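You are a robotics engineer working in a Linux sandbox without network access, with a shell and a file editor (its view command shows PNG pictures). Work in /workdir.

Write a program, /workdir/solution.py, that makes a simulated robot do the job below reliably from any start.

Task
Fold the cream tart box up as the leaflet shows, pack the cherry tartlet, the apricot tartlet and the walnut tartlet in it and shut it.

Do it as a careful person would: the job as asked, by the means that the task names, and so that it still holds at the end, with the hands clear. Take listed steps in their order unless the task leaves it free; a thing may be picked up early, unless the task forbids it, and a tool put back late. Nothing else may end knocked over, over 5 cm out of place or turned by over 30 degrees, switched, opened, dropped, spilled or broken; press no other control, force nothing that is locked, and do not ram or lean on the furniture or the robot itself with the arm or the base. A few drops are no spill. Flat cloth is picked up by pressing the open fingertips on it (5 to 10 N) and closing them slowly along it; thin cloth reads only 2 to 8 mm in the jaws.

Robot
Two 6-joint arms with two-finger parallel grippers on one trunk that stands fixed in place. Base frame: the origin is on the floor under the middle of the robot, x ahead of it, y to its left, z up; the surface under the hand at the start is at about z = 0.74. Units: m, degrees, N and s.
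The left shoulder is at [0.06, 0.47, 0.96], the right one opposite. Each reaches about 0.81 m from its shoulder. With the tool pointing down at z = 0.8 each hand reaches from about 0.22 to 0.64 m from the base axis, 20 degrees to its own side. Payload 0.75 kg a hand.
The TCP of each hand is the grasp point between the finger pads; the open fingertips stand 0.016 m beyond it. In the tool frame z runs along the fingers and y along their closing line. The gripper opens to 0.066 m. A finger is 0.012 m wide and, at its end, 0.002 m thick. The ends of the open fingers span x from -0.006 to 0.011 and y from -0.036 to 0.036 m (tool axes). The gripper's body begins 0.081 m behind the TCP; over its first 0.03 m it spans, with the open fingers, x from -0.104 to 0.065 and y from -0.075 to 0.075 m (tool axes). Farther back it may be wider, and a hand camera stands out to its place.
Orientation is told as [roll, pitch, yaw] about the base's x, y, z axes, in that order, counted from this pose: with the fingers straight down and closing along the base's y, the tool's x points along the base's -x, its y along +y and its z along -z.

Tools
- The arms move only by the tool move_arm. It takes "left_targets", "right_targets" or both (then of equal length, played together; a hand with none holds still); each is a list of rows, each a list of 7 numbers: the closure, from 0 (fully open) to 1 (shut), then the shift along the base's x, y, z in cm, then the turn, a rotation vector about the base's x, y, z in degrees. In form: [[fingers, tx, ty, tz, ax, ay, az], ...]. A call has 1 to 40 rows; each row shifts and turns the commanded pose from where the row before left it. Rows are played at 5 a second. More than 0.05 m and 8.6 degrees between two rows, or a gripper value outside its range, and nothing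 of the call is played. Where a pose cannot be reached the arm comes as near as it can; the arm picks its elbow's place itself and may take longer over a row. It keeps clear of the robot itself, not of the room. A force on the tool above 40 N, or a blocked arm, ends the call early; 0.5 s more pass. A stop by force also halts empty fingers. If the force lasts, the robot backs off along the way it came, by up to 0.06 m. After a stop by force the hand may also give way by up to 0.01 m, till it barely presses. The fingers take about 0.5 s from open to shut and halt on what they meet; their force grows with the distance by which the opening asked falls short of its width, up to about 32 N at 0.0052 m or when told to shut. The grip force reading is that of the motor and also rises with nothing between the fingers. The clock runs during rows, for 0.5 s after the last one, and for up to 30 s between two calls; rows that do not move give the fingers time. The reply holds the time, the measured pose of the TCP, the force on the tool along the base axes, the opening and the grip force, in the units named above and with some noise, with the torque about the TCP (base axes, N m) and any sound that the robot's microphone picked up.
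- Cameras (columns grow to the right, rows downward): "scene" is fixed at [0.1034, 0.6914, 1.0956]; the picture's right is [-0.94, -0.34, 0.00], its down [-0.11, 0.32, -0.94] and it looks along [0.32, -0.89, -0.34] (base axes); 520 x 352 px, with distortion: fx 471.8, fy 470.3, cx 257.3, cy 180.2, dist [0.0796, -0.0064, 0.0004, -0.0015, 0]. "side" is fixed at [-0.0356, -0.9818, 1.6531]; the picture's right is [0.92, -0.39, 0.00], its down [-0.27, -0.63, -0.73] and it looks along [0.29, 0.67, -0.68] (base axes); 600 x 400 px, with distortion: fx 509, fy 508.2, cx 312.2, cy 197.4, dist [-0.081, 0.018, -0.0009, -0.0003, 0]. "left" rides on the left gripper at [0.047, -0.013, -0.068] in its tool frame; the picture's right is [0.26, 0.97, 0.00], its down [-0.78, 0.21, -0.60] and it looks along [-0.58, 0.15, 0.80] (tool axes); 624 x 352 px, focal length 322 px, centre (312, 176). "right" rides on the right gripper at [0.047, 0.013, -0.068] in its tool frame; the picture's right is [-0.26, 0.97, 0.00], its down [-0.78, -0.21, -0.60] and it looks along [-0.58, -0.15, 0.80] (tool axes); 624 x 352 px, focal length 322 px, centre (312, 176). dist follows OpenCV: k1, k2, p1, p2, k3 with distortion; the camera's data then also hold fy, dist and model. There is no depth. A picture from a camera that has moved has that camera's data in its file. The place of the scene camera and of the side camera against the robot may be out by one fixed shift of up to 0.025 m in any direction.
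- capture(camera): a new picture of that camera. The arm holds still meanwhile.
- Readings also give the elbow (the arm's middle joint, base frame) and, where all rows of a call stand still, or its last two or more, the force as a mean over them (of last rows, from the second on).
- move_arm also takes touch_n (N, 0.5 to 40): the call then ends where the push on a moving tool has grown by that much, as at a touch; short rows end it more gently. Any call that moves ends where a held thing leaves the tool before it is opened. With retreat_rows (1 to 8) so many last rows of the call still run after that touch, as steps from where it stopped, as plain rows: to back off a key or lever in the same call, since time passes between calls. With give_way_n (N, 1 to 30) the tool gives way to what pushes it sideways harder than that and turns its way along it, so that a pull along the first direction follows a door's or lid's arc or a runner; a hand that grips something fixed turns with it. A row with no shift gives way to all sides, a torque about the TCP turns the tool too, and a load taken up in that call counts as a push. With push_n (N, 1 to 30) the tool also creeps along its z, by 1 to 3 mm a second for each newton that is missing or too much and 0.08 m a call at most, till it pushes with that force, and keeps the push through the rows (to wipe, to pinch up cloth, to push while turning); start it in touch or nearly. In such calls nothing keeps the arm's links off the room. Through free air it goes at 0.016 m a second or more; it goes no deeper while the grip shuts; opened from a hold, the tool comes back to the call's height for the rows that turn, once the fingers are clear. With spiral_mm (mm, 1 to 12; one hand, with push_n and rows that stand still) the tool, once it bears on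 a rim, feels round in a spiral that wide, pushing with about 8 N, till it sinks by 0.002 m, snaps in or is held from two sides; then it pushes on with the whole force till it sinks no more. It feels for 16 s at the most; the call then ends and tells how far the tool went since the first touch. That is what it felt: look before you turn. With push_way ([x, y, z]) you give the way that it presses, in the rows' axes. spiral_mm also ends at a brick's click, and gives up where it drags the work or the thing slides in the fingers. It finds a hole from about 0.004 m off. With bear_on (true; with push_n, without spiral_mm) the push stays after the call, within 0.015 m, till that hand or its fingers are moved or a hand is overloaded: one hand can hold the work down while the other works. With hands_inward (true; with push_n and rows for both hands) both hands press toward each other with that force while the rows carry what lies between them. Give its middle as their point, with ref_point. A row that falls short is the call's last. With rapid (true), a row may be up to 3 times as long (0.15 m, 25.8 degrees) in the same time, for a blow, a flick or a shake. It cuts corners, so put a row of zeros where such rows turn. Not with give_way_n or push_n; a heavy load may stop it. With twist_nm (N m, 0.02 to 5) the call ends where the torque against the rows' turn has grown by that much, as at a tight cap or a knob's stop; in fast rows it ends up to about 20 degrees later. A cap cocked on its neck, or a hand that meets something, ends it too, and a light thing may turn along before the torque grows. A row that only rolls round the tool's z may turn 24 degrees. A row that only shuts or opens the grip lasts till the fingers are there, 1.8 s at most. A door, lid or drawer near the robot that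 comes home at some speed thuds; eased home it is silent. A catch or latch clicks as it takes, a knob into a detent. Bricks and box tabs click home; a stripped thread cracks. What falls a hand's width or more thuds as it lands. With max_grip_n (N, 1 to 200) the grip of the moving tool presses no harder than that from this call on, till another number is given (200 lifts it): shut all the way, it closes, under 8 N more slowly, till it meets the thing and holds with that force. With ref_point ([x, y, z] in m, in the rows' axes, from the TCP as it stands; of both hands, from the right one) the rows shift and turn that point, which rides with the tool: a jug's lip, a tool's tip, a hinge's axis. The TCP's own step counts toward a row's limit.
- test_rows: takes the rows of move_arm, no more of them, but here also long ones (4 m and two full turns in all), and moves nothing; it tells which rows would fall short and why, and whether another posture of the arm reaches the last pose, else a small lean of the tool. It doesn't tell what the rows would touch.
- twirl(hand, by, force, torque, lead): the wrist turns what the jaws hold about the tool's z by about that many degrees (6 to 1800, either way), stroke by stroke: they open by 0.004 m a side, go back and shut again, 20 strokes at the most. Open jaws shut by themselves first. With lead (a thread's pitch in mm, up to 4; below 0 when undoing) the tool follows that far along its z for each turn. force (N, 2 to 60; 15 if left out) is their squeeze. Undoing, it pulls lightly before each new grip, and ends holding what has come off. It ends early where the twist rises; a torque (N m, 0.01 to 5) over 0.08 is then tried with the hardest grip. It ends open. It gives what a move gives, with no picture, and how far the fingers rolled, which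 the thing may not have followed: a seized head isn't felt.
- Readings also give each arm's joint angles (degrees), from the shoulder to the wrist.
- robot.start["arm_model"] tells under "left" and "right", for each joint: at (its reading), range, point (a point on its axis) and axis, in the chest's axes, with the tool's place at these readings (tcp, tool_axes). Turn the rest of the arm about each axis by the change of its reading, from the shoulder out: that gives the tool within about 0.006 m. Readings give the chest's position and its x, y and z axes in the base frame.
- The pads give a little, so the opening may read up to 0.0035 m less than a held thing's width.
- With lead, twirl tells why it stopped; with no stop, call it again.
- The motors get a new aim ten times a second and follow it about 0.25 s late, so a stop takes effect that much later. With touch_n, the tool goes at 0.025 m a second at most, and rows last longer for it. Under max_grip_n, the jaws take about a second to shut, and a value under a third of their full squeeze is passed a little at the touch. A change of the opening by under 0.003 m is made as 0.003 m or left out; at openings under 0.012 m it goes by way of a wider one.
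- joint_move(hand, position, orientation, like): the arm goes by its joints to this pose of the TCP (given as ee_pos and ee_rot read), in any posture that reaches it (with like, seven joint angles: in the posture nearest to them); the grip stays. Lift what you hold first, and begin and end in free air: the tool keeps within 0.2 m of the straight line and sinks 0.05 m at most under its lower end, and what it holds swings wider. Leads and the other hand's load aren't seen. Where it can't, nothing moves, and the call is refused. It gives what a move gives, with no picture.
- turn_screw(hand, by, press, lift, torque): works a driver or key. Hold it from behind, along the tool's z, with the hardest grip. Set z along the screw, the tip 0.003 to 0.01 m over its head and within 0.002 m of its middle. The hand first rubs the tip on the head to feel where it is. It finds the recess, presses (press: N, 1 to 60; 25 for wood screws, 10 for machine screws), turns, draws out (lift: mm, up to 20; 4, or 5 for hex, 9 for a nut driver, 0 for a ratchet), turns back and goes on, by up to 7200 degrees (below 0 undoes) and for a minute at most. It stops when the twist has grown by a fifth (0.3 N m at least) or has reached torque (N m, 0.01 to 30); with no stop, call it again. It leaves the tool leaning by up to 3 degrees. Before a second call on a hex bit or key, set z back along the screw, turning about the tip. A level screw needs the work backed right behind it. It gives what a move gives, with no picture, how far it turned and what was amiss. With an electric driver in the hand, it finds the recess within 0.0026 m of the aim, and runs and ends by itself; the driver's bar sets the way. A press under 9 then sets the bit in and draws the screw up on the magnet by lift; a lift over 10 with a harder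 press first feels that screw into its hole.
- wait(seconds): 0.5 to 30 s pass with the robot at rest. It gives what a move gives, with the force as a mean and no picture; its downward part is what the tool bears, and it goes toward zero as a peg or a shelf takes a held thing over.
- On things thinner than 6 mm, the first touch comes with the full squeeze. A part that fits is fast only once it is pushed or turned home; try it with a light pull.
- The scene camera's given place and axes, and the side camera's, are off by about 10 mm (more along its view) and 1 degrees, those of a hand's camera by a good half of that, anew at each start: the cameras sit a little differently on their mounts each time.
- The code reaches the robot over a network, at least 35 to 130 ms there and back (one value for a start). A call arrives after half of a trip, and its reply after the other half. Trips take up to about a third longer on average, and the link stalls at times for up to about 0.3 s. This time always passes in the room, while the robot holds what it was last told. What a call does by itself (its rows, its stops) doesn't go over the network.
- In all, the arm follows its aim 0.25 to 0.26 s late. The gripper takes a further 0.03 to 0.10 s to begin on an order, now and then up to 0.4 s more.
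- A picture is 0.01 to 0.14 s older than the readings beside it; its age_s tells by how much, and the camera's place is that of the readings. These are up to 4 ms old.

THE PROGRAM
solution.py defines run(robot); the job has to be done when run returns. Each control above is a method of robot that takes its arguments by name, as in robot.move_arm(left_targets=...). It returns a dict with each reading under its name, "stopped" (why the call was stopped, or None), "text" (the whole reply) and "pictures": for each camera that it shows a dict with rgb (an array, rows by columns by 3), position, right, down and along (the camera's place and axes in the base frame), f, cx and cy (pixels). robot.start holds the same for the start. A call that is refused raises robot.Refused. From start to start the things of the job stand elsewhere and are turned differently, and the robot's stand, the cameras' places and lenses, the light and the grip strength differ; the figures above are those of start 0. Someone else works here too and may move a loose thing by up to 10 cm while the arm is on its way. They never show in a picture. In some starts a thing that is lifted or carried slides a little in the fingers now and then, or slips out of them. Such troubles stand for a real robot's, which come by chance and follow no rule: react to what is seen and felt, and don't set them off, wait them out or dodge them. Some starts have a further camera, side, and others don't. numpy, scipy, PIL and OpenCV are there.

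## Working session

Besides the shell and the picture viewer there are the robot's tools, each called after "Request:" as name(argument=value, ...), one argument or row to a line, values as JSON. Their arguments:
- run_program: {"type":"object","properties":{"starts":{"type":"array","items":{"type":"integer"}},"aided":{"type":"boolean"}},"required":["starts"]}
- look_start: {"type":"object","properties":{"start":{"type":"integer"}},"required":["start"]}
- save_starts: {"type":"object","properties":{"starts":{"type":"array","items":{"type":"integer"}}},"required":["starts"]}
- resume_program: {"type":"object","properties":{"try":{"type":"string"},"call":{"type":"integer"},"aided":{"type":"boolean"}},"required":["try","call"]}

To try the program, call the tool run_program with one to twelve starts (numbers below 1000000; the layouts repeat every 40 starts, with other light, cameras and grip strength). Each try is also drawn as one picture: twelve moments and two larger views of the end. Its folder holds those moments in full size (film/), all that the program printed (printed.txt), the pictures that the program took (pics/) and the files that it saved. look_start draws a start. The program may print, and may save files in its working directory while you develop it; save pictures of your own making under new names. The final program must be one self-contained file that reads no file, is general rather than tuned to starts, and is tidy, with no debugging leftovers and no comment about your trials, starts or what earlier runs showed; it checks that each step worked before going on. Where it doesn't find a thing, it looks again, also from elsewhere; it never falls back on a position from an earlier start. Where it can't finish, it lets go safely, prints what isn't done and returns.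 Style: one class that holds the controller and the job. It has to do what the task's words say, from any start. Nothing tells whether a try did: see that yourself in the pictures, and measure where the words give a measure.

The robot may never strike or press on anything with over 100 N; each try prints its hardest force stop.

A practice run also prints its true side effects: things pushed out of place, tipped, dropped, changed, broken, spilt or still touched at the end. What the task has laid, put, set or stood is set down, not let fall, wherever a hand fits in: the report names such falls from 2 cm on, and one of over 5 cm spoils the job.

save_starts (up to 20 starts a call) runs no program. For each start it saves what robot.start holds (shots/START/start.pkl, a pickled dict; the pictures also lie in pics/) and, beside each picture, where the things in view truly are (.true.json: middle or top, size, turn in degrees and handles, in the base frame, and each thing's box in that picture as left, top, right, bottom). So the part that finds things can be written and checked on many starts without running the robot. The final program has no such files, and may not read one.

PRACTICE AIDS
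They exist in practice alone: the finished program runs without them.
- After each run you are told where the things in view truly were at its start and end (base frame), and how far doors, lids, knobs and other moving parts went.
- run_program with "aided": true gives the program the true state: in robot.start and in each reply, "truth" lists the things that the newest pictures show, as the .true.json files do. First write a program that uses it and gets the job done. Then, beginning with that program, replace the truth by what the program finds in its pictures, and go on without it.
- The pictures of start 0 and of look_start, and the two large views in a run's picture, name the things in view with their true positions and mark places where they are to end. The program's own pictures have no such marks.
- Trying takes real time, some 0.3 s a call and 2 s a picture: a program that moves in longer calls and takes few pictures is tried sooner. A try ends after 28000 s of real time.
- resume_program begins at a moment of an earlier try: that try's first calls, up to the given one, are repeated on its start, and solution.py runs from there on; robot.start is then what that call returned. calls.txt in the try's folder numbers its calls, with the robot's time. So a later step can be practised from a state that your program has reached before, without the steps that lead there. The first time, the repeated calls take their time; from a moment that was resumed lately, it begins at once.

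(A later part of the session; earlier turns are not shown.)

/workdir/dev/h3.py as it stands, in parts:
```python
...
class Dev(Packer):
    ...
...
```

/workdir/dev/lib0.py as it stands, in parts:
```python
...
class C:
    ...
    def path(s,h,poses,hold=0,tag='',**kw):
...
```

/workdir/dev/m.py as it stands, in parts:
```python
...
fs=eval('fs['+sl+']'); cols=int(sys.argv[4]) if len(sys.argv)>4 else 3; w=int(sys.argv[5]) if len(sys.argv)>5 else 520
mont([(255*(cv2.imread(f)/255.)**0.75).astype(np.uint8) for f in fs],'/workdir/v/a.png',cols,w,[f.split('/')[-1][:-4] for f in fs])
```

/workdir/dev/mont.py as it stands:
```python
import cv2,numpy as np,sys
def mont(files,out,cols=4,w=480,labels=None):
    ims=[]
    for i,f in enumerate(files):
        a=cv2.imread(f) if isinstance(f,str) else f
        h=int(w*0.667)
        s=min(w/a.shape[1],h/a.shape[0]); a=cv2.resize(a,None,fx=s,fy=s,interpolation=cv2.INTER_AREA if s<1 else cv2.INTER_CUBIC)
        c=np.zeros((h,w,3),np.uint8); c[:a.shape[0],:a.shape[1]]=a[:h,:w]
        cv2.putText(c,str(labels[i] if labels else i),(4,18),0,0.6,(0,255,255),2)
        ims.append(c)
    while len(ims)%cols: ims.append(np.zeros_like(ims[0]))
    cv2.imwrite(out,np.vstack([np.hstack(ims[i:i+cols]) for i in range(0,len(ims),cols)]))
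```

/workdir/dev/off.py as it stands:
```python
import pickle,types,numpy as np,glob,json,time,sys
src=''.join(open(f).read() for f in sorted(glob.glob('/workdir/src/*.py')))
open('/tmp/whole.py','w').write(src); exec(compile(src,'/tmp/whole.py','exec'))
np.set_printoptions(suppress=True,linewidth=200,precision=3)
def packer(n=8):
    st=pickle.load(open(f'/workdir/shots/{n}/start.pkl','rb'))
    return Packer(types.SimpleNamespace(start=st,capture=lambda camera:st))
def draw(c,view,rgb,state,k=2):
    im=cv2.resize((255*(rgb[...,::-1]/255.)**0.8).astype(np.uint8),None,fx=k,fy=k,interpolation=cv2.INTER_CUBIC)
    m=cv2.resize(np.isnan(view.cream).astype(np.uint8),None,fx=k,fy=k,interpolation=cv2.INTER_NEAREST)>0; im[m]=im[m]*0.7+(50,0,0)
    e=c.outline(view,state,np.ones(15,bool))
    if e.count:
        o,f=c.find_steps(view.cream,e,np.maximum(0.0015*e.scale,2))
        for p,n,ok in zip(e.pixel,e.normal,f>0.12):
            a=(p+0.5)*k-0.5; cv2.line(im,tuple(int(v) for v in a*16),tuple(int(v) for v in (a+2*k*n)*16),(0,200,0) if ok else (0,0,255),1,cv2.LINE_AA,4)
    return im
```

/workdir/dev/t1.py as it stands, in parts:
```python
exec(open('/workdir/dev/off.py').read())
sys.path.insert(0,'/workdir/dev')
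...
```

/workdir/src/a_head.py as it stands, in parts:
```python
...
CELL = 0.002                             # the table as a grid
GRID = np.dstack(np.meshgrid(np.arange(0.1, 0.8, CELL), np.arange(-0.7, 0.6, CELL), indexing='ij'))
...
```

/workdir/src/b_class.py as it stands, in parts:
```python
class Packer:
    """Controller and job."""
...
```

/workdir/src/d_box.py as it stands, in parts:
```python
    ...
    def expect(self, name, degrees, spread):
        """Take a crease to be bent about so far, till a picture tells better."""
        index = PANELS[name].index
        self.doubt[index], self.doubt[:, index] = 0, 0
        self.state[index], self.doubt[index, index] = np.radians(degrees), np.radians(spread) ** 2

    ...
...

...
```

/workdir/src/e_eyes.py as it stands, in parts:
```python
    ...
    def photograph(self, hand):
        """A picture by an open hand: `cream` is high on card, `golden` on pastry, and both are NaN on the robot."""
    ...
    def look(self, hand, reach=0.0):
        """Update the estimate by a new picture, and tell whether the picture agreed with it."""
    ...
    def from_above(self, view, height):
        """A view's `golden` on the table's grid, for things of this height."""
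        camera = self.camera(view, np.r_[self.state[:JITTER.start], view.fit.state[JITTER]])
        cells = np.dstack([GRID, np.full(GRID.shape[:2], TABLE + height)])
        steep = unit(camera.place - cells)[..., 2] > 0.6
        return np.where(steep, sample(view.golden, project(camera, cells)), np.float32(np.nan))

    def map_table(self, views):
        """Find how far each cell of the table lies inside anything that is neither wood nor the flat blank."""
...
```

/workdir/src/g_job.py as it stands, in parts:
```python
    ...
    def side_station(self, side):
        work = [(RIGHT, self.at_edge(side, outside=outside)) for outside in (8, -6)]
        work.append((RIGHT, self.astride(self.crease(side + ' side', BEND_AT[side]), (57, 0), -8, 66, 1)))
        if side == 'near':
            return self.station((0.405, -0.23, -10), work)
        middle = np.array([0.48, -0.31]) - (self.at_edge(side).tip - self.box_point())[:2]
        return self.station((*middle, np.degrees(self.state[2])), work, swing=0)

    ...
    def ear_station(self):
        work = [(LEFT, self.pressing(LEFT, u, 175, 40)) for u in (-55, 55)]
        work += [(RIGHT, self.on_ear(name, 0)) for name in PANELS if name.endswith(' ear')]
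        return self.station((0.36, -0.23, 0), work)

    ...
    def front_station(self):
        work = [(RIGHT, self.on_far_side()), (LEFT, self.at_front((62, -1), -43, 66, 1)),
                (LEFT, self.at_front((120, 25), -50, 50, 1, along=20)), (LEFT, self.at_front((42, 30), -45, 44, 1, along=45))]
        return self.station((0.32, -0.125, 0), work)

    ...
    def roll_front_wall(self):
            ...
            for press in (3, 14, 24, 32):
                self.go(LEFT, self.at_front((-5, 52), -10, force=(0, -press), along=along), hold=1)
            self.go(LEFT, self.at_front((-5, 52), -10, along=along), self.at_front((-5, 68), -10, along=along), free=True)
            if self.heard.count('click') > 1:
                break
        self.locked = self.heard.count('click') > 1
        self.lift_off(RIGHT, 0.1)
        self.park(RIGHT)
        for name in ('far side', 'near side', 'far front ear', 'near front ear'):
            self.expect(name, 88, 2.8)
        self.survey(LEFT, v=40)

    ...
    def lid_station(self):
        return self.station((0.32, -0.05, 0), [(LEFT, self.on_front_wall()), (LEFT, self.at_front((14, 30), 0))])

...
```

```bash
            lean = slope - np.degrees(np.arcsin((2.5 + (corner - low) @ polar(1, slope + 90)) / 42))
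            force = polar(push, slope - flap - 90) + (0, -2 * (push > 0))
            return self.at_front(low + (0.3 * clear, clear), lean, 42, 1, force=force, rows=5)

        self.travel(LEFT, self.at_front((25, 60), -45), 0.1)
        self.go(LEFT, self.at_front((12, 42), -45), hold=1, free=True, max_grip_n=200)
        self.go(LEFT, self.at_front((3.5, 42), -45), hold=1)
        wall, lid = self.angle('back wall'), self.angle('lid')
        self.travel(RIGHT, pushing(wall, lid, 25, 0, 215), self.headroom())
        self.go(RIGHT, pushing(wall, lid, 25, 0, 140), hold=1)
        for values in ((55, 15), (72, 20), (88, 27), (90, 38), (90, 48), (90, 58), (90, 66)):
            self.go(RIGHT, pushing(*values))
        self.go(LEFT, self.at_front((50, 70), -45), self.at_front((45, 130), -35, 42), tucking(24, 62, 32, clear=12), hold=1, free=True)
        self.go(LEFT, tucking(23, 62, 32), hold=1)
        self.go(RIGHT, across((-90, 125), -50, OPEN), across((25, 80), -35, OPEN), across((12, 28), -35, OPEN), hold=1, free=True)
        self.go(RIGHT, across((4, 28), -35, OPEN), hold=1)
        for values in ((20, 80, 30, 1), (18, 95, 28, 2), (16, 103, 27, 2.5), (12, 101, 23, 2.5), (8, 97, 17, 3)):
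            self.go(LEFT, tucking(*values))
        for slope, width, press in ((7, 42, 3), (5, 66, 4), (2, 66, 6), (0, 66, 7)):
            self.go(LEFT, self.at_front(on_lid(138, slope) + polar(2.5, slope + 90), -8, width, -1, force=(0, -press), rows=4))
        self.pause(8)
        self.lift_off(LEFT, 0.1)
        self.go(RIGHT, across((40, 60), -35, OPEN), free=True)
        for name, degrees, spread in (('back wall', 88, 2.5), ('lid', 85, 12), ('flap', 85, 15), ('far wing', 90, 1), ('near wing', 90, 1)):
            self.expect(name, degrees, spread)
        self.park(RIGHT)
        self.survey(LEFT, 'lid', v=40)

    def persist(self, what, done, attempt, *arguments):
        """Try a step till it is seen to be done."""
        for _ in range(TRIES):
            if done():
                return
            try:
                attempt(*arguments)
            except (RuntimeError, self.robot.Refused) as trouble:
                print('While trying to %s: %s.' % (what, trouble))
                self.withdraw()
                self.survey(RIGHT, *[name for name in PANELS if PANELS[name].parent and self.spread(name) > 5])
                self.park(RIGHT)
        if not done():
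            raise RuntimeError('could not ' + what)

    def steps(self):
        def bent(degrees, *names):
            return lambda: min(map(self.angle, names)) > degrees

        for side in ('far', 'near'):
            yield 'raise the %s side' % side, bent(70, side + ' side'), self.fold_side, side
        for side in ('far', 'near'):
            yield 'turn the %s ears in' % side, bent(EAR_IN, side + ' front ear', side + ' back ear'), self.fold_ears, side
        yield 'raise the front wall', bent(20, 'front wall'), self.start_front_wall
        yield 'crease the wall top', lambda: self.angle('wall top') + self.angle('inner wall') > 35, self.crease_wall_top
        yield 'lock the inner wall', lambda: self.locked, self.roll_front_wall
        yield 'raise the lid', bent(25, 'back wall'), self.raise_lid
        for name, degrees in (('far wing', 82), ('near wing', 82), ('flap', 50)):
            yield 'fold the %s in' % name, bent(degrees, name), self.fold_on_lid, name
        for count in (1, 2, 3):
            yield 'pack tartlet %d' % count, lambda count=count: len(self.packed) >= count, self.pack_tartlet
        yield 'shut the lid', lambda: self.angle('back wall') + self.angle('lid') > 176, self.shut_lid
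E
python3 - <<'E'
def sub(f,a,b):
    s=open('/workdir/src/'+f).read(); assert a in s,(f,a); open('/workdir/src/'+f,'w').write(s.replace(a,b))
sub('a_head.py',"import re\n","import re\nfrom contextlib import suppress\n")
sub('a_head.py',"CARD = 0.003\n","""CARD = 0.003
SET = 0.59                               # the share of a held bend that the card keeps
EAR_IN = 78                              # degrees
PINCH_AT = {'far': -117, 'near': 112}    # mm along a side where it is started off the table
BEND_AT = {'far': -50, 'near': 20}       # and where it is gripped to be bent
TRIES = 4
""")
sub('a_head.py',"tool axes\n\n# How far","""tool axes
HAND = 0.216                             # from the wrist to the fingertips
REACH = 0.58                             # from the shoulder to the wrist
TRUNK = (0.755, 0.785, 0.84), (0.28, 0.25, 0.215)    # at these heights the TCP keeps beyond these x

# How far""")
sub('b_class.py',"        self.arms, self.mounts = {}, {}\n        self.heard = ''\n","        self.arms, self.mounts, self.card_tint = {}, {}, {}\n        self.view = self.clearance = None\n        self.heard, self.locked, self.packed = '', False, []\n")
sub('d_box.py',"    def expect(","""    def spread(self, name):
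        return np.degrees(np.sqrt(self.doubt[PANELS[name].index, PANELS[name].index]))

    def expect(""")
sub('d_box.py',"    def crease(",'''    def box_points(self, frames=None):
        """Points along the edges of all panels."""
        rotations, shifts = (part[EDGES.owner] for part in frames or self.frames())
        return np.einsum('nij,nj->ni', rotations, EDGES.point) + shifts

    def crease(''')
sub('e_eyes.py',"""        rotations, shifts = (part[EDGES.owner] for part in frames)
        edges = self.in_picture(camera, np.einsum('nij,nj->ni', rotations, EDGES.point) + shifts,
                                np.einsum('nij,nj->ni', rotations, EDGES.along))
""","""        edges = self.in_picture(camera, self.box_points(frames), np.einsum('nij,nj->ni', frames[0][EDGES.owner], EDGES.along))
""")
sub('e_eyes.py',"reach=0.0, swing=30","reach=0.0, swing=40")
sub('c_arm.py',"                return False\n","                raise RuntimeError(reply['stopped'] or 'an arm fell short')\n")
sub('c_arm.py',"                self.learn_command(hand, plan.moved)\n        return True\n","                self.learn_command(hand, plan.moved)\n")
sub('c_arm.py',", and tell whether it ran to its end.",".")
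E
cat > dev/h3.py <<'E'

import pickle,traceback,copy
OUT=open('out.txt','w'); FULL=open('full.txt','w')
def fmt(x): return '['+' '.join('%g'%(round(v,3)+0) for v in x.ravel())+']' if isinstance(x,np.ndarray) else str(x)
def note(*a): FULL.write(' '.join(fmt(x) for x in a)+'\n'); FULL.flush()
def print(*a): note(*a); OUT.write(' '.join(fmt(x) for x in a)+'\n'); OUT.flush()
NAMES={n:n.replace('far','left').replace('near','right').replace('wing','lid wing').replace('flap','lid flap') for n in PANELS if n!='base'}
SHORT={n:''.join(w[0] for w in n.split()) for n in NAMES}; SHORT.update({'front wall':'FW','wall top':'WT','inner wall':'IW','back wall':'BW','lid':'LID','flap':'FL'})
class Dev(Packer):
    def __init__(s,robot,state=None):
        s.n=0; s.T={}; s.shown={}; s.stage=0
        if state: s.__dict__.update(pickle.loads(state)); s.robot=robot
        else: Packer.__init__(s,robot)
        s.looks=[]; s.take(robot.start)
    def take(s,L):
        for t in L.get('truth',[]): s.T[t['name'].replace('cream tart box ','') if t['name']!='lid' else 'otherlid']=dict(t,n=s.n)
    def call(s,name,**kw):
        L=Packer.call(s,name,**kw); s.n+=1; s.take(L)
        if L.get('stopped') or L.get('heard') or 'out of reach' in L['text']: print('  !',s.n,(L.get('stopped') or '')[:90],L.get('heard') or '',[l[:200] for l in L['text'].split('\n') if 'out of reach' in l] or '')
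        return L
    def mark(s):
        d={k:v for k,v in s.__dict__.items() if k not in('robot','looks','view')}; d['last']={k:v for k,v in s.last.items() if k not in('pictures','truth')}
        pickle.dump(d,open(f'state{s.n}.pkl','wb'))
    def truth(s):
        T=s.T; x=np.zeros(17)
        if 'cream tart box' not in T: return s.state[:17].copy()
        b=T['cream tart box']; y0=b['yaw']%360-180
        if 'front wall' in T and 'back wall' in T:
            d=np.array(T['front wall']['pivot'])-T['back wall']['pivot']; y=np.degrees(np.arctan2(-d[0],d[1]))
            if abs(y-y0)<0.8: y0=(y+y0)/2
        x[:3]=*b['centre'][:2],np.radians(y0)
        for n,t in NAMES.items():
            if t in T: x[PANELS[n].index]=np.radians(T[t]['now'])
        return x
    def brief(s):
        t=s.truth(); e=s.state[:17]-t
        return fmt((t[:3]*[1e3,1e3,57.3]).round())+' err'+fmt((e[:3]*[1e3,1e3,57.3]).round())+' '+' '.join('%s=%.0f'%(SHORT[n],57.3*t[PANELS[n].index])+('(%+.0f)'%(57.3*e[PANELS[n].index]) if abs(e[PANELS[n].index])>0.05 else '') for n in NAMES if abs(e[PANELS[n].index])>0.05 or abs(t[PANELS[n].index]-getattr(s,'t0',0*t)[PANELS[n].index])>0.04)
    def move(s,ways,**kw):
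        try: Packer.move(s,ways,**kw)
        finally:
            st=[f.name for f in traceback.extract_stack() if f.name not in('go','move')]
            for h in ways: s.rep(h,st[-1])
    def rep(s,h,tag=''):
        L=s.last; o,B=s.box_point(),s.box_axes(); p,R=s.true_pose(h); w=s.arms[h].aim or pose(p,R); t=s.truth()
        A={SHORT[n]:57.3*t[PANELS[n].index] for n in NAMES}; ch={k:v for k,v in A.items() if abs(v-s.shown.get(k,0))>1.5}; s.shown.update(ch)
        note(s.n,tag[:9],h[0],(1000*B.T@(p-o)).round(0),'e',(1000*B.T@(p-w.tip)).round(0),'F',(B.T@L[h+'_contact_force']).round(0),'g',round(1000*s.gap(h),1),'|',np.r_[1e3*(B.T[:2,:2]@(t[:2]-o[:2])),57.3*(t[2]-s.state[2])].round(0),s.T.get('cream tart box',{}).get('tilt') or '',' '.join('%s=%.0f'%kv for kv in ch.items()))
    def look(s,h,reach=0.0):
        pre=dict(state=s.state.copy(),doubt=s.doubt.copy()); ok=Packer.look(s,h,reach); f=s.view.fit; t=s.truth(); e=f.state[:17]-t
        s.looks.append(dict(pre,n=s.n,h=h,reach=reach,ok=ok,post=f.state.copy(),truth=t,stage=s.stage,T={k:v for k,v in s.T.items() if 'tartlet' in k or 'tray' in k},last={k:v for k,v in s.last.items() if k!='truth'}))
        (note if ok else print)(s.n,'LOOK',h[0],'' if ok else 'BAD','%d/%d'%(f.found.sum(),f.sought.sum()),(e[:3]*[1e3,1e3,57.3]).round(1),' '.join('%s%+.0f~%.0f'%(SHORT[n],57.3*e[PANELS[n].index],s.spread(n)) for n in NAMES if abs(e[PANELS[n].index])>0.035))
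        return ok
    def save(s):
        pickle.dump(dict(looks=s.looks,arms=s.arms,mounts=s.mounts,clearance=s.clearance,tint=s.card_tint,state=s.state),open('looks.pkl','wb')); s.mark()
    def job(s,upto=99):
        if s.clearance is None: s.get_bearings()
        for k,st in enumerate(s.steps()):
            if k<s.stage: continue
            s.stage=k; s.mark(); print('S%d'%k,'@%d'%s.n,'t%.0f'%s.last['clock'],s.brief()); s.t0=s.truth()
            if k>=upto: return
            s.persist(*st)
        print('END @%d'%s.n,'t%.0f'%s.last['clock'],s.brief())
def guard(f):
    def run(robot):
        c=Dev(robot,STATE)
        try: f(c)
        except RuntimeError as e: print('GAVE UP',c.n,e,c.brief())
        except Exception: print(traceback.format_exc()[-700:])
        c.save()
    return run
E
cat > dev/b3.py <<'E'
import sys,base64,glob,zlib
# b3.py 'python statements using c' [RUN:CALL]
s=''.join(open(f).read() for f in sorted(glob.glob('/workdir/src/[a-g]*.py')))+open('/workdir/dev/h3.py').read()
st='None'
if len(sys.argv)>2:
    r,n=sys.argv[2].split(':'); f=(glob.glob(f'/workdir/runs/{r}_*/state{n}.pkl')+glob.glob(f'/workdir/data/{r}_*/state{n}.pkl'))[0]
    st="__import__('zlib').decompress(__import__('base64').b64decode(%r))"%base64.b64encode(zlib.compress(open(f,'rb').read())).decode()
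body=open(sys.argv[1]).read() if sys.argv[1].endswith('.py') else '@guard\ndef run(c):\n    global TRIES\n    '+sys.argv[1]+'\n'
open('/workdir/solution.py','w').write(s+f'STATE={st}\n'+body)
compile(open('/workdir/solution.py').read(),'s','exec')
E
cat > dev/o.sh <<'E'
# o.sh N [file]: show the last N runs
for r in $(ls -d /workdir/runs/* | tail -${1:-1}); do echo "== $(basename $r)"; cat $r/${2:-out}.txt; done
E
python3 dev/b3.py 'TRIES=2; c.job(2)'; df -h /workdir | tail -1
```

```text
/dev/vda        252G  1.8G   80G   3% /
```

Request:
run_program(
  starts=[8,14],
  aided=true,
)

```text
start 8: the program ran to its end; ended at 146 s after 63 calls; force stops 0; side effects: none; picture: runs/070_start8/film.png
truly, at the start (base frame, m): cream tart box middle [0.391, -0.061, 0.741], turned 169.0 degrees; cherry tartlet middle [0.416, 0.274, 0.754], turned -110.0 degrees; cream tart box inside top [0.391, -0.063, 0.743], turned 169.0 degrees; apricot tartlet middle [0.492, 0.242, 0.754], turned -70.0 degrees; walnut tartlet middle [0.567, 0.21, 0.754], turned -30.0 degrees; cream tart box right side middle [0.271, -0.039, 0.741], turned to 0.0 degrees (shut 90.0, open 0.0); cream tart box back wall middle [0.37, -0.176, 0.741], turned to -0.0 degrees (shut 90.0, open 0.0); black baking tray middle [0.492, 0.242, 0.746], turned -110.0 degrees; cream tart box right back ear middle [0.25, -0.153, 0.741], turned to 0.0 degrees (shut 90.0, open 0.0); cream tart box inner wall middle [0.423, 0.109, 0.741], turned to 0.0 degrees (shut 90.0, open 0.0); cream tart box front wall middle [0.413, 0.054, 0.741], turned to -0.0 degrees (shut 90.0, open 0.0); cream tart box right front ear middle [0.292, 0.077, 0.741], turned to -0.0 degrees (shut 90.0, open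 0.0); cream tart box left side middle [0.512, -0.083, 0.741], turned to 0.0 degrees (shut 90.0, open 0.0); cream tart box wall top middle [0.418, 0.082, 0.741], turned to -0.0 degrees (shut 90.0, open 0.0); cream tart box left back ear middle [0.491, -0.198, 0.741], turned to 0.0 degrees (shut 90.0, open 0.0); cream tart box lid middle [0.35, -0.285, 0.741], turned to 0.0 degrees (shut 90.0, open 0.0)
truly, at the end (base frame, m): cream tart box middle [0.37, -0.225, 0.742], turned 180.0 degrees; cherry tartlet middle [0.416, 0.274, 0.754], turned -110.0 degrees; cream tart box inside top [0.37, -0.226, 0.743], turned 180.0 degrees; apricot tartlet middle [0.492, 0.242, 0.754], turned -70.0 degrees; walnut tartlet middle [0.567, 0.21, 0.754], turned -30.0 degrees; cream tart box left back ear middle [0.471, -0.341, 0.766], turned to -0.4 degrees (shut 90.0, open 0.0); cream tart box right back ear middle [0.267, -0.34, 0.766], turned to -1.2 degrees (shut 90.0, open 0.0); cream tart box back wall middle [0.369, -0.341, 0.742], turned to -0.1 degrees (shut 90.0, open 0.0); cream tart box left side middle [0.472, -0.225, 0.766], turned to 78.9 degrees (shut 90.0, open 0.0); cream tart box right side middle [0.268, -0.224, 0.766], turned to 80.3 degrees (shut 90.0, open 0.0); cream tart box lid middle [0.368, -0.453, 0.741], turned to 0.1 degrees (shut 90.0, open 0.0); cream tart box left lid wing middle [0.481, -0.457, 0.742], turned to 0.2 degrees (shut 90.0, open 0.0); cream tart box right lid wing middle [0.256, -0.456, 0.742], turned to 0.1 degrees (shut 90.0, open 0.0); cream tart box left front ear middle [0.473, -0.108, 0.766], turned to -0.4 degrees (shut 90.0, open 0.0); cream tart box right front ear middle [0.268, -0.107, 0.766], turned to -1.2 degrees (shut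 90.0, open 0.0); cream tart box front wall middle [0.37, -0.108, 0.742], turned to 0.3 degrees (shut 90.0, open 0.0)
truly, parts that move: cream tart box right side turns from 90 (shut) to 0 (open) degrees: 0 at the start, 0 to 136.1 on the way, 80.3 at the end; cream tart box back wall turns from 90 (shut) to 0 (open) degrees: -0 at the start, -1.7 to 0.2 on the way, -0.1 at the end; cream tart box right back ear turns from 90 (shut) to 0 (open) degrees: 0 at the start, -2.4 to 0.3 on the way, -1.2 at the end; cream tart box inner wall turns from 90 (shut) to 0 (open) degrees: 0 at the start, 0 to 0 on the way, -0 at the end; cream tart box front wall turns from 90 (shut) to 0 (open) degrees: -0 at the start, -0 to 1.4 on the way, 0.3 at the end; cream tart box right front ear turns from 90 (shut) to 0 (open) degrees: -0 at the start, -2.3 to 9 on the way, -1.2 at the end; cream tart box left side turns from 90 (shut) to 0 (open) degrees: 0 at the start, 0 to 134.5 on the way, 78.9 at the end; cream tart box wall top turns from 90 (shut) to 0 (open) degrees: -0 at the start, -0 to 0.1 on the way, 0.1 at the end

start 14: the program ran to its end; ended at 136 s after 62 calls; force stops 0; side effects: none; picture: runs/070_start14/film.png
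truly, at the start (base frame, m): cream tart box middle [0.452, -0.236, 0.741], turned -179.0 degrees; cherry tartlet middle [0.476, 0.182, 0.754], turned 159.0 degrees; cream tart box inside top [0.452, -0.237, 0.743], turned -179.0 degrees; apricot tartlet middle [0.443, 0.107, 0.754], turned -161.0 degrees; walnut tartlet middle [0.41, 0.032, 0.754], turned -121.0 degrees; black baking tray middle [0.443, 0.107, 0.746], turned 159.0 degrees; cream tart box right side middle [0.329, -0.239, 0.741], turned to 0.0 degrees (shut 90.0, open 0.0); cream tart box right front ear middle [0.326, -0.121, 0.741], turned to -0.0 degrees (shut 90.0, open 0.0); cream tart box front wall middle [0.449, -0.119, 0.741], turned to -0.0 degrees (shut 90.0, open 0.0); cream tart box wall top middle [0.448, -0.091, 0.741], turned to -0.0 degrees (shut 90.0, open 0.0); cream tart box inner wall middle [0.447, -0.063, 0.741], turned to 0.0 degrees (shut 90.0, open 0.0); cream tart box right back ear middle [0.332, -0.355, 0.741], turned to 0.0 degrees (shut 90.0, open 0.0); cream tart box back wall middle [0.455, -0.352, 0.741], turned to -0.0 degrees (shut 90.0, open 0.0); cream tart box left side middle [0.574, -0.233, 0.741], turned to 0.0 degrees (shut 90.0, open 0.0); cream tart box left front ear middle [0.571, -0.115, 0.741], turned to -0.0 degrees (shut 90.0, open 0.0); cream tart box left back ear middle [0.577, -0.349, 0.741], turned to 0.0 degrees (shut 90.0, open 0.0)
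truly, at the end (base frame, m): cream tart box middle [0.375, -0.204, 0.742], turned 176.0 degrees; cherry tartlet middle [0.475, 0.205, 0.754], turned 158.0 degrees; cream tart box inside top [0.375, -0.206, 0.743], turned 176.0 degrees; apricot tartlet middle [0.441, 0.13, 0.754], turned -162.0 degrees; walnut tartlet middle [0.407, 0.056, 0.754], turned -121.0 degrees; cream tart box right back ear middle [0.245, -0.311, 0.742], turned to 0.1 degrees (shut 90.0, open 0.0); cream tart box back wall middle [0.367, -0.32, 0.742], turned to 0.0 degrees (shut 90.0, open 0.0); cream tart box right side middle [0.253, -0.195, 0.742], turned to 0.2 degrees (shut 90.0, open 0.0); cream tart box right lid wing middle [0.246, -0.426, 0.742], turned to 0.2 degrees (shut 90.0, open 0.0); cream tart box lid middle [0.358, -0.431, 0.741], turned to -0.0 degrees (shut 90.0, open 0.0); cream tart box left back ear middle [0.489, -0.329, 0.745], turned to 0.7 degrees (shut 90.0, open 0.0); cream tart box left side middle [0.497, -0.213, 0.745], turned to 7.1 degrees (shut 90.0, open 0.0); cream tart box left lid wing middle [0.47, -0.443, 0.742], turned to 0.1 degrees (shut 90.0, open 0.0); black baking tray middle [0.441, 0.132, 0.746], turned 158.0 degrees; cream tart box right front ear middle [0.262, -0.078, 0.742], turned to 0.5 degrees (shut 90.0, open 0.0); cream tart box front wall middle [0.384, -0.087, 0.742], turned to 0.1 degrees (shut 90.0, open 0.0)
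truly, parts that move: cream tart box right side turns from 90 (shut) to 0 (open) degrees: 0 at the start, 0 to 0.2 on the way, 0.2 at the end; cream tart box right front ear turns from 90 (shut) to 0 (open) degrees: -0 at the start, -0 to 0.6 on the way, 0.5 at the end; cream tart box front wall turns from 90 (shut) to 0 (open) degrees: -0 at the start, -0 to 0.7 on the way, 0.1 at the end; cream tart box wall top turns from 90 (shut) to 0 (open) degrees: -0 at the start, -0 to 0.2 on the way, 0.2 at the end; cream tart box inner wall turns from 90 (shut) to 0 (open) degrees: 0 at the start, 0 to 0.2 on the way, 0.2 at the end; cream tart box right back ear turns from 90 (shut) to 0 (open) degrees: 0 at the start, 0 to 0.1 on the way, 0.1 at the end; cream tart box back wall turns from 90 (shut) to 0 (open) degrees: -0 at the start, -3.6 to -0 on the way, 0 at the end; cream tart box left side turns from 90 (shut) to 0 (open) degrees: 0 at the start, 0 to 8.4 on the way, 7.1 at the end
```

```bash
cd /workdir && sh dev/o.sh 2; sh dev/o.sh 1 full | grep -v travel
```

```text
== 070_start14
S0 @17 t39 [452 -236 1] err[-7 1 0] 
  ! 30 stopped in row 18 (right hand): the held thing left the tool; the commanded pose is now th  
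While trying to raise the far side: the right hand holds no card.
While trying to raise the far side: the right hand holds no card.
GAVE UP 62 could not raise the far side [375 -204 -4] err[-2 -4 0] fs=7
== 070_start8
S0 @17 t36 [391 -61 -11] err[-5 -2 0] 
S1 @43 t97 [411 -230 -10] err[-6 -3 0] fs=79
S2 @63 t146 [370 -225 0] err[-7 -4 0] ns=80
== 070_start8
3 LOOK r  137/138 [-11.1 0.5 -0.6] 
5 LOOK r  97/97 [-11.7 3.2 1.1] 
7 LOOK r  127/129 [-8.4 2.4 0.4] 
9 LOOK r  113/113 [-8.3 2.2 0.5] 
12 LOOK l  249/251 [-4.9 -2.8 0] 
14 LOOK l  64/65 [-5.4 -3 0] 
16 LOOK l  200/207 [-5 -2.1 0] 
S0 @17 t36 [391 -61 -11] err[-5 -2 0] 
19 LOOK r  120/122 [-5.8 -2.7 -0.1] 
20 come_down r [1 -60 13] e [1 0 0] F [1 1 2] g 40.1 | [5 4 0]  
21 drag_blan r [6 -167 4] e [-2 0 1] F [1 7 7] g 39.9 | [17 -83 -1]  
22 lift_off r [0 -60 53] e [0 0 0] F [-1 0 -4] g 40.1 | [10 25 -1]  
24 LOOK r  163/163 [-7.5 -3.2 -0.5] 
26 LOOK r  70/71 [-6.2 -2 -0.4] 
27 come_down r [130 -117 12] e [-1 0 -1] F [0 0 2] g 46.9 | [6 3 0]  
28 pinch_up r [130 -116 3] e [-1 1 0] F [-6 -3 6] g 46.5 | [6 3 0]  
29 pinch_up r [116 -117 4] e [-1 0 1] F [7 3 -2] g 47.1 | [0 4 0]  
30 pinch_up r [107 -120 17] e [-2 -3 -1] F [-1 -2 23] g 43.3 | [2 7 -4]  fs=40 fbe=-2
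32 pinch_up r [116 -118 13] e [3 -1 2] F [-2 -2 5] g 56.6 | [-4 3 -1]  fs=20
33 pinch_up r [111 -118 33] e [-2 -1 -1] F [3 3 -3] g 65.7 | [-9 3 -1]  fbe=-0
35 LOOK r  82/84 [-4.9 -1.1 -0.4] 
36 come_down r [121 -49 17] e [1 1 -1] F [1 0 1] g 65.7 | [5 2 0]  
37 bend_side r [74 -50 26] e [0 0 2] F [1 2 2] g 2.1 | [5 3 0]  fs=134
39 bend_side r [101 -50 36] e [1 0 1] F [-3 -4 1] g 2.1 | [5 0 0]  fs=83
40 carry_box r [161 -116 36] e [1 0 2] F [-6 -3 3] g 2.1 | [62 -71 3]  
41 let_go r [106 -51 76] e [1 0 2] F [0 1 -3] g 30.0 | [6 0 0]  fs=79
43 LOOK r  135/135 [-6.2 -3.3 -0.4] 
S1 @43 t97 [411 -230 -10] err[-6 -3 0] fs=79
45 LOOK r  55/57 [-6.6 -3.5 -0.3] 
46 come_down r [-130 112 14] e [1 0 0] F [2 2 2] g 46.9 | [6 5 0]  
47 pinch_up r [-131 109 2] e [0 -3 -2] F [1 0 6] g 46.9 | [6 5 0]  
48 pinch_up r [-114 110 2] e [3 -2 -1] F [-2 -5 1] g 46.9 | [12 4 -1]  
49 pinch_up r [-109 112 19] e [-2 0 1] F [-8 -9 25] g 43.9 | [12 4 -1] 1 BW=-2 ns=38 nfe=9
51 pinch_up r [-114 113 15] e [-4 1 3] F [0 0 1] g 56.6 | [14 4 -1]  BW=0 ns=18 nfe=7
52 pinch_up r [-110 111 32] e [0 -1 -1] F [0 -1 -3] g 65.5 | [16 5 -2]  nfe=0
54 LOOK r  67/70 [-7 -4.9 -0.2] 
55 come_down r [-123 17 16] e [-2 -3 -2] F [-2 0 2] g 65.5 | [6 6 0]  
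56 settle r [-122 20 18] e [-1 0 0] F [0 0 -3] g 65.5 | [6 6 0]  
57 bend_side r [-73 22 27] e [0 2 2] F [-5 -5 4] g 1.9 | [6 7 1]  ns=136
59 bend_side r [-102 21 36] e [-1 1 1] F [2 4 0] g 1.7 | [6 6 0]  ns=83 nfe=-1
60 carry_box r [-154 -5 36] e [3 2 1] F [3 4 -2] g 1.7 | [-45 2 11]  
61 let_go r [-109 20 76] e [1 0 1] F [0 -1 -3] g 29.8 | [6 5 0]  ns=80
63 LOOK r  121/122 [-7.1 -4.2 -0.2] 
S2 @63 t146 [370 -225 0] err[-7 -4 0] ns=80
```

```bash
cd /workdir && cat >> dev/off.py <<'E'
sys.path.insert(0,'/workdir/dev')
from mont import mont
SH=['fw','wt','iw','bw','lid','fl','fs','ffe','fbe','fwg','ns','nfe','nbe','nwg']
def rundir(r): return (glob.glob(f'/workdir/runs/{r.replace("/","_start")}')+glob.glob(f'/workdir/data/{r.replace("/","_start")}'))[0]
def load(r):
    D=pickle.load(open(rundir(r)+'/looks.pkl','rb')); c=Packer.__new__(Packer)
    c.arms,c.mounts,c.clearance,c.card_tint,c.heard,c.state=D['arms'],D['mounts'],D['clearance'],D['tint'],'',D['state']
    return c,D['looks']
def replay(c,k,fit=True):
    c.last=k['last']; c.robot=types.SimpleNamespace(capture=lambda camera:k['last']); c.state,c.doubt=k['state'].copy(),k['doubt'].copy()
    if fit: return c.look(k['h'],k['reach'])
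    c.view=c.photograph(k['h']); c.view.fit=types.SimpleNamespace(state=k['post']); c.state=k['post'].copy()
def tile(ims,cols,w):
    ims=[cv2.resize(a,(w,w*a.shape[0]//a.shape[1]),interpolation=cv2.INTER_AREA) for a in ims]
    while len(ims)%cols: ims.append(0*ims[0])
    cv2.imwrite('/workdir/v/a.png',np.vstack([np.hstack(ims[i:i+cols]) for i in range(0,len(ims),cols)]))
E
cat > dev/v.py <<'E'
# v.py RUN/START:n,n ... [cols] [width] [refit|raw]
exec(open('/workdir/dev/off.py').read())
A=[a for a in sys.argv[1:] if '/' in a]; N=[int(a) for a in sys.argv[1:] if a.isdigit()]+[3,520][len([a for a in sys.argv[1:] if a.isdigit()]):]; ims=[]
for a in A:
    r,_,ns=a.partition(':'); c,K=load(r)
    for k in K:
        if ns and not any(int(x.split('-')[0])<=k['n']<=int(x.split('-')[-1]) for x in ns.split(',')): continue
        replay(c,k,'refit' in sys.argv); rgb=k['last']['pictures'][k['h']]['rgb']
        im=cv2.resize(rgb[...,::-1],None,fx=2,fy=2) if 'raw' in sys.argv else draw(c,c.view,rgb,c.view.fit.state)
        cv2.putText(im,'%s %d'%(r,k['n']),(8,690),0,1.3,(0,255,255),3); ims.append(im)
tile(ims,*N)
E
cat > dev/map.py <<'E'
exec(open('/workdir/dev/off.py').read())
ims=[]
for r in sys.argv[1:]:
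    c,K=load(r); V=[]; P=[]
    n0=min(int(f.split('state')[-1][:-4]) for f in glob.glob(rundir(r)+'/state*.pkl'))
    for k in K:
        if k['n']<=n0: replay(c,k,False); V.append(c.view)
    c.map_table(V); w=np.fmax.reduce([c.from_above(v,0.003)-c.card_tint[v.hand] for v in V])
    im=cv2.cvtColor(np.uint8(np.clip(np.nan_to_num(110+200*w),0,255)),cv2.COLOR_GRAY2BGR); im[c.clearance<0,2]=255
    def show(p,col):
        o=c.state[:3].copy(); c.state[:3]=p
        for q in c.box_points()[::2]:
            i,j=np.int32((q[:2]-GRID[0,0])/CELL)
            if 0<=i<350 and 0<=j<650: im[i,j]=col
        c.state[:3]=o
    S=[c.side_station('far')]; show(S[0],(0,255,0)); c.expect('far side',80,1); S.append(c.side_station('near')); c.expect('near side',80,1); S.append(c.ear_station()); S.append(c.front_station()); show(S[-1],(255,255,0))
    for n in('front wall','wall top','inner wall','far front ear','near front ear'): c.expect(n,90,1)
    S.append(c.lid_station())
    print(r,*[(s*[1e3,1e3,57.3]).round().astype(int) for s in S]); cv2.putText(im,r,(5,20),0,0.7,(0,255,255),2); ims.append(im)
tile(ims,min(3,len(ims)),520)
E
python3 dev/map.py 070/8 070/14; grep -v travel runs/070_start14/full.txt | sed -n 8,60p
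```

```text
S0 @17 t39 [452 -236 1] err[-7 1 0] 
19 LOOK r  125/125 [-3.7 -0.1 0.4] 
20 come_down r [0 -60 13] e [0 0 0] F [1 1 2] g 39.9 | [4 0 0]  
21 drag_blan r [-102 -23 3] e [0 -5 0] F [7 -2 8] g 40.7 | [-44 17 -5]  
22 lift_off r [1 -60 53] e [1 0 0] F [-1 0 -3] g 39.9 | [57 -20 -5]  
24 LOOK r  154/154 [-2.8 -3.7 -0.2] 
26 LOOK r  81/82 [-3.6 -1 0.1] 
27 come_down r [130 -118 14] e [-1 -1 0] F [1 -1 2] g 47.1 | [4 1 0]  
28 pinch_up r [131 -117 3] e [0 0 -1] F [-7 -2 4] g 46.7 | [4 1 0]  
29 pinch_up r [116 -118 2] e [-1 -1 -1] F [7 2 -3] g 47.1 | [-1 2 -1]  
  ! 30 stopped in row 18 (right hand): the held thing left the tool; the commanded pose is now th  
32 pinch_up r [97 -119 6] e [-12 -2 -12] F [2 1 5] g 5.7 | [-2 0 -2] 1 BW=-4 LID=3 fs=6
33 pinch_up r [115 -117 13] e [2 0 1] F [-2 -1 0] g 0.0 | [2 -5 1]  BW=-1 LID=1
34 pinch_up r [119 -115 42] e [6 2 8] F [-1 0 -3] g 0.0 | [2 -5 1]  
36 LOOK r  80/96 [-2.3 0.9 0.2] fs+15~3
37 come_down r [126 -47 21] e [5 3 3] F [2 0 2] g 65.7 | [2 -1 0]  
38 settle r [120 -50 17] e [-1 0 -1] F [1 0 1] g 65.7 | [2 -1 0]  
39 bend_side r [72 -50 25] e [0 0 0] F [2 1 1] g 0.0 | [-12 -1 0]  
While trying to raise the far side: the right hand holds no card.
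40 withdraw r [29 -55 73] e [1 -1 1] F [2 2 -3] g 16.0 | [-12 -1 0]  
44 LOOK r  138/151 [-0.8 -3.3 0] fs+32~2
47 LOOK r  83/106 [-2.1 -2.7 0.1] fs+31~2
48 come_down r [-1 -61 13] e [-1 -1 0] F [0 0 2] g 39.9 | [2 3 0]  
49 drag_blan r [-35 -21 3] e [-3 0 0] F [3 -2 7] g 40.3 | [-11 24 -2]  
50 lift_off r [1 -59 53] e [1 1 0] F [0 -1 -3] g 39.9 | [25 -15 -2]  
52 LOOK r  132/143 [-4.6 -2.8 -0.2] fs+32~2
54 LOOK r  57/75 [-1 -2.1 0.2] fs+28~2
55 come_down r [115 -50 27] e [0 0 -1] F [0 2 2] g 65.7 | [1 2 0]  
56 bend_side r [76 -51 23] e [1 -1 0] F [1 0 2] g 0.0 | [1 2 0]  
While trying to raise the far side: the right hand holds no card.
57 withdraw r [33 -57 72] e [1 -1 1] F [2 2 -3] g 16.0 | [1 2 0]  
61 LOOK r  146/146 [-1.5 -4 0] 
GAVE UP 62 could not raise the far side [375 -204 -4] err[-2 -4 0] fs=7Traceback (most recent call last):
  File "/workdir/dev/map.py", line 7, in <module>
    if k['n']<=n0: replay(c,k,False); V.append(c.view)
                   ~~~~~~^^^^^^^^^^^
  File "<string>", line 28, in replay
  File "/tmp/whole.py", line 541, in photograph
    picture = self.call('capture', camera=hand)['pictures'][hand]
              ~~~~~~~~~~~~~~~~~~~~~~~~~~~~~~~~~~~~~~~~~~~~~^^^^^^
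KeyError: 'right'
```

View /workdir/v/a.png

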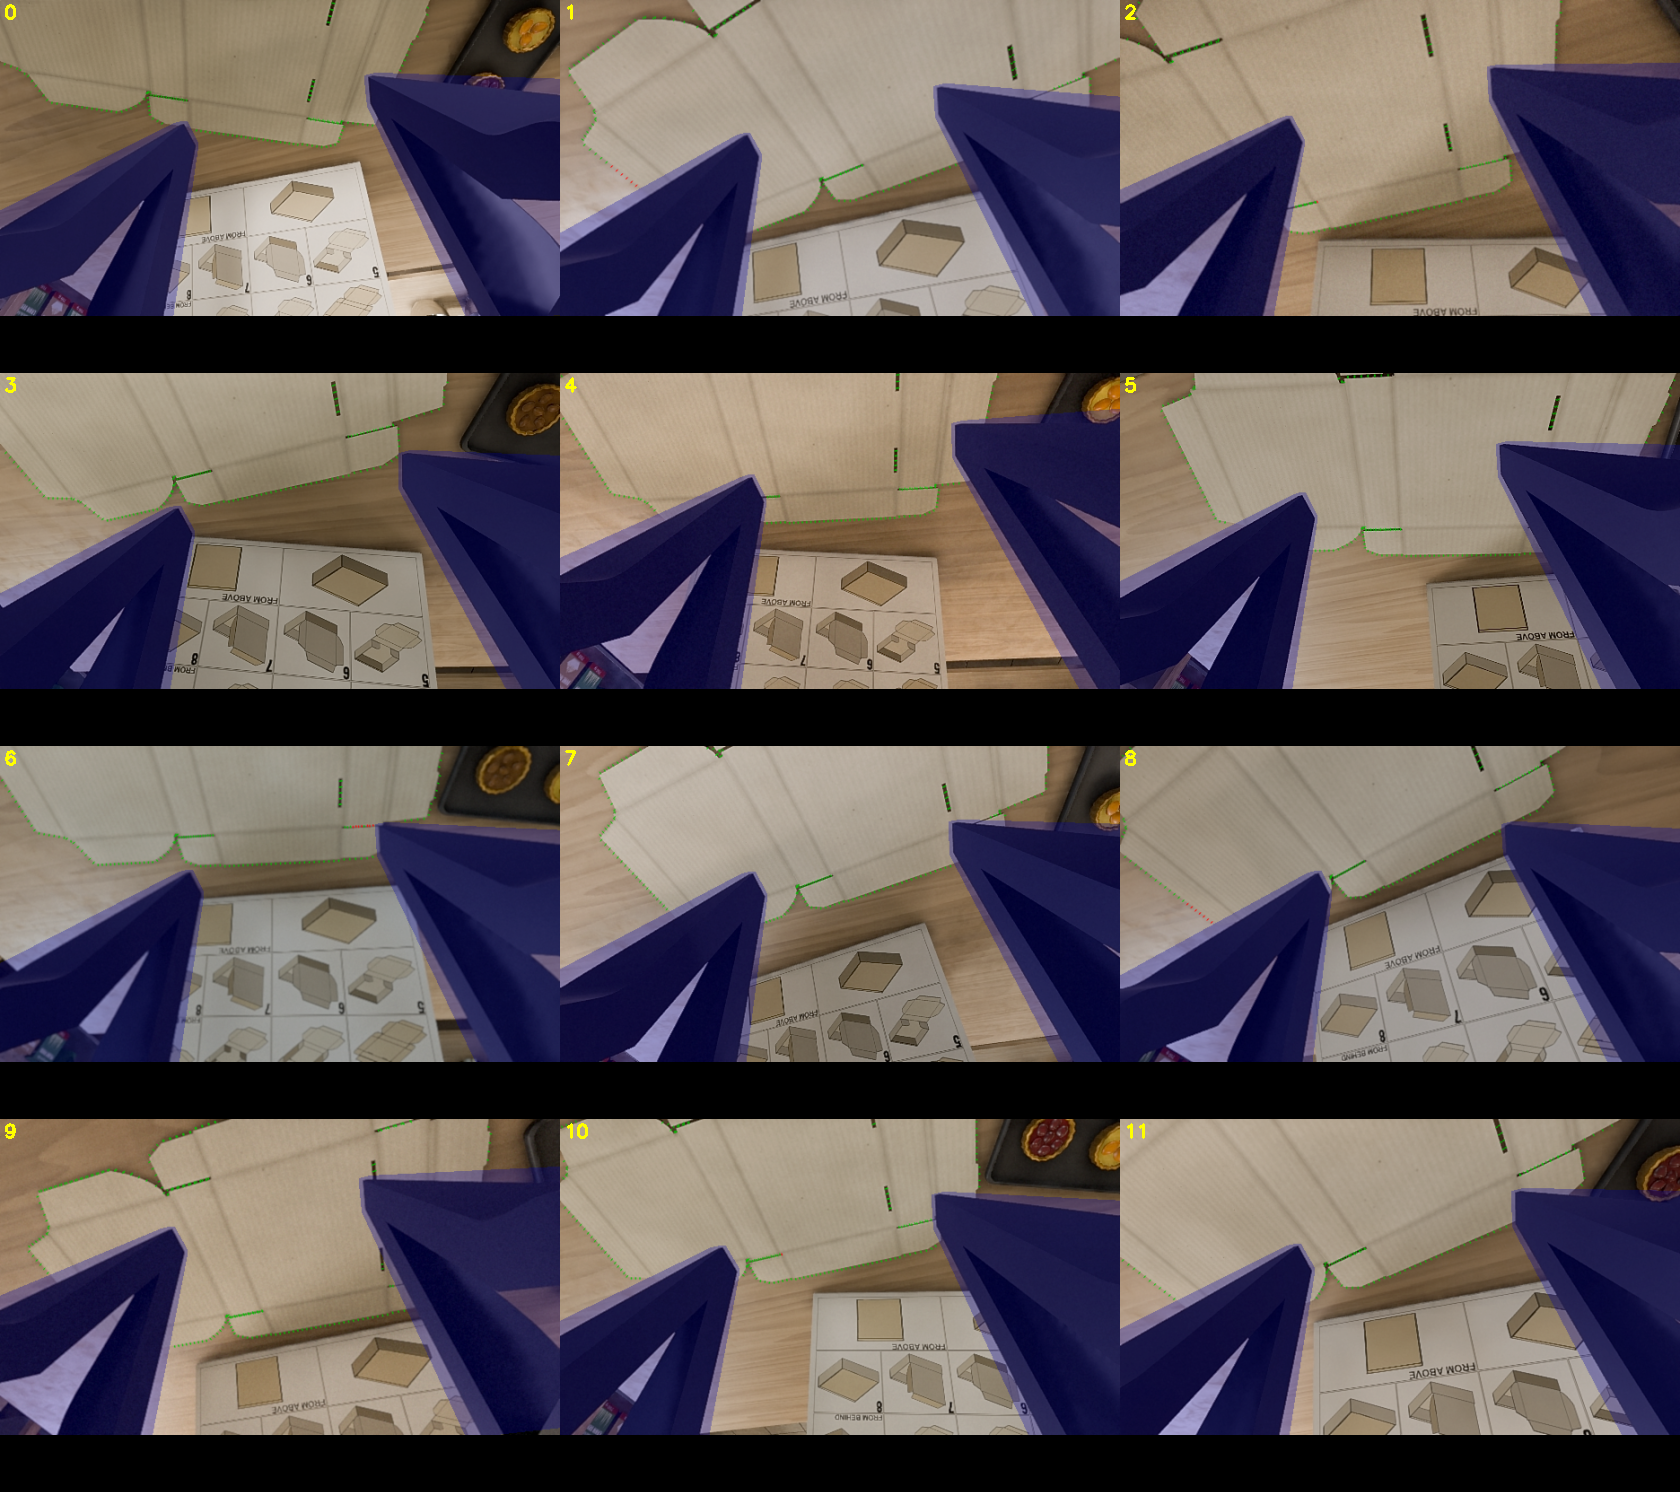

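```bash
cd /workdir && python3 - <<'E'
s=open('dev/h3.py').read()
s=s.replace("last={k:v for k,v in s.last.items() if k!='truth'}))","last={**{k:v for k,v in s.last.items() if k!='truth'},'pictures':s.pic}))")
s=s.replace("s.n+=1; s.take(L)\n","s.n+=1; s.take(L)\n        if name=='capture': s.pic={k:dict(v,rgb=np.array(v['rgb'])) for k,v in L['pictures'].items()}\n")
s=s.replace("('robot','looks','view')","('robot','looks','view','pic')")
open('dev/h3.py','w').write(s)
import pickle,glob,cv2
for r in glob.glob('runs/070_*'):
    D=pickle.load(open(r+'/looks.pkl','rb')); fs=[f for f in sorted(glob.glob(r+'/pics/*.png')) if '/000_' not in f]; print(len(fs),len(D['looks']))
    for k,f in zip(D['looks'],fs): k['last']['pictures']={k['h']:dict(rgb=cv2.imread(f)[...,::-1].copy())}
    pickle.dump(D,open(r+'/looks.pkl','wb'))
E
python3 dev/map.py 070/8 070/14 && cp v/a.png v/b.png && python3 dev/v.py 070/14:26,36,44,47,54,61 3 520
```

```text
16 16
15 15
070/8 [ 373 -171  -11] [ 405 -230  -10] [ 360 -230    0] [ 320 -125    0] [320 -50   0]
070/14 [ 346 -197    2] [ 405 -230  -10] [ 360 -230    0] [ 320 -125    0] [320 -50   0]
```

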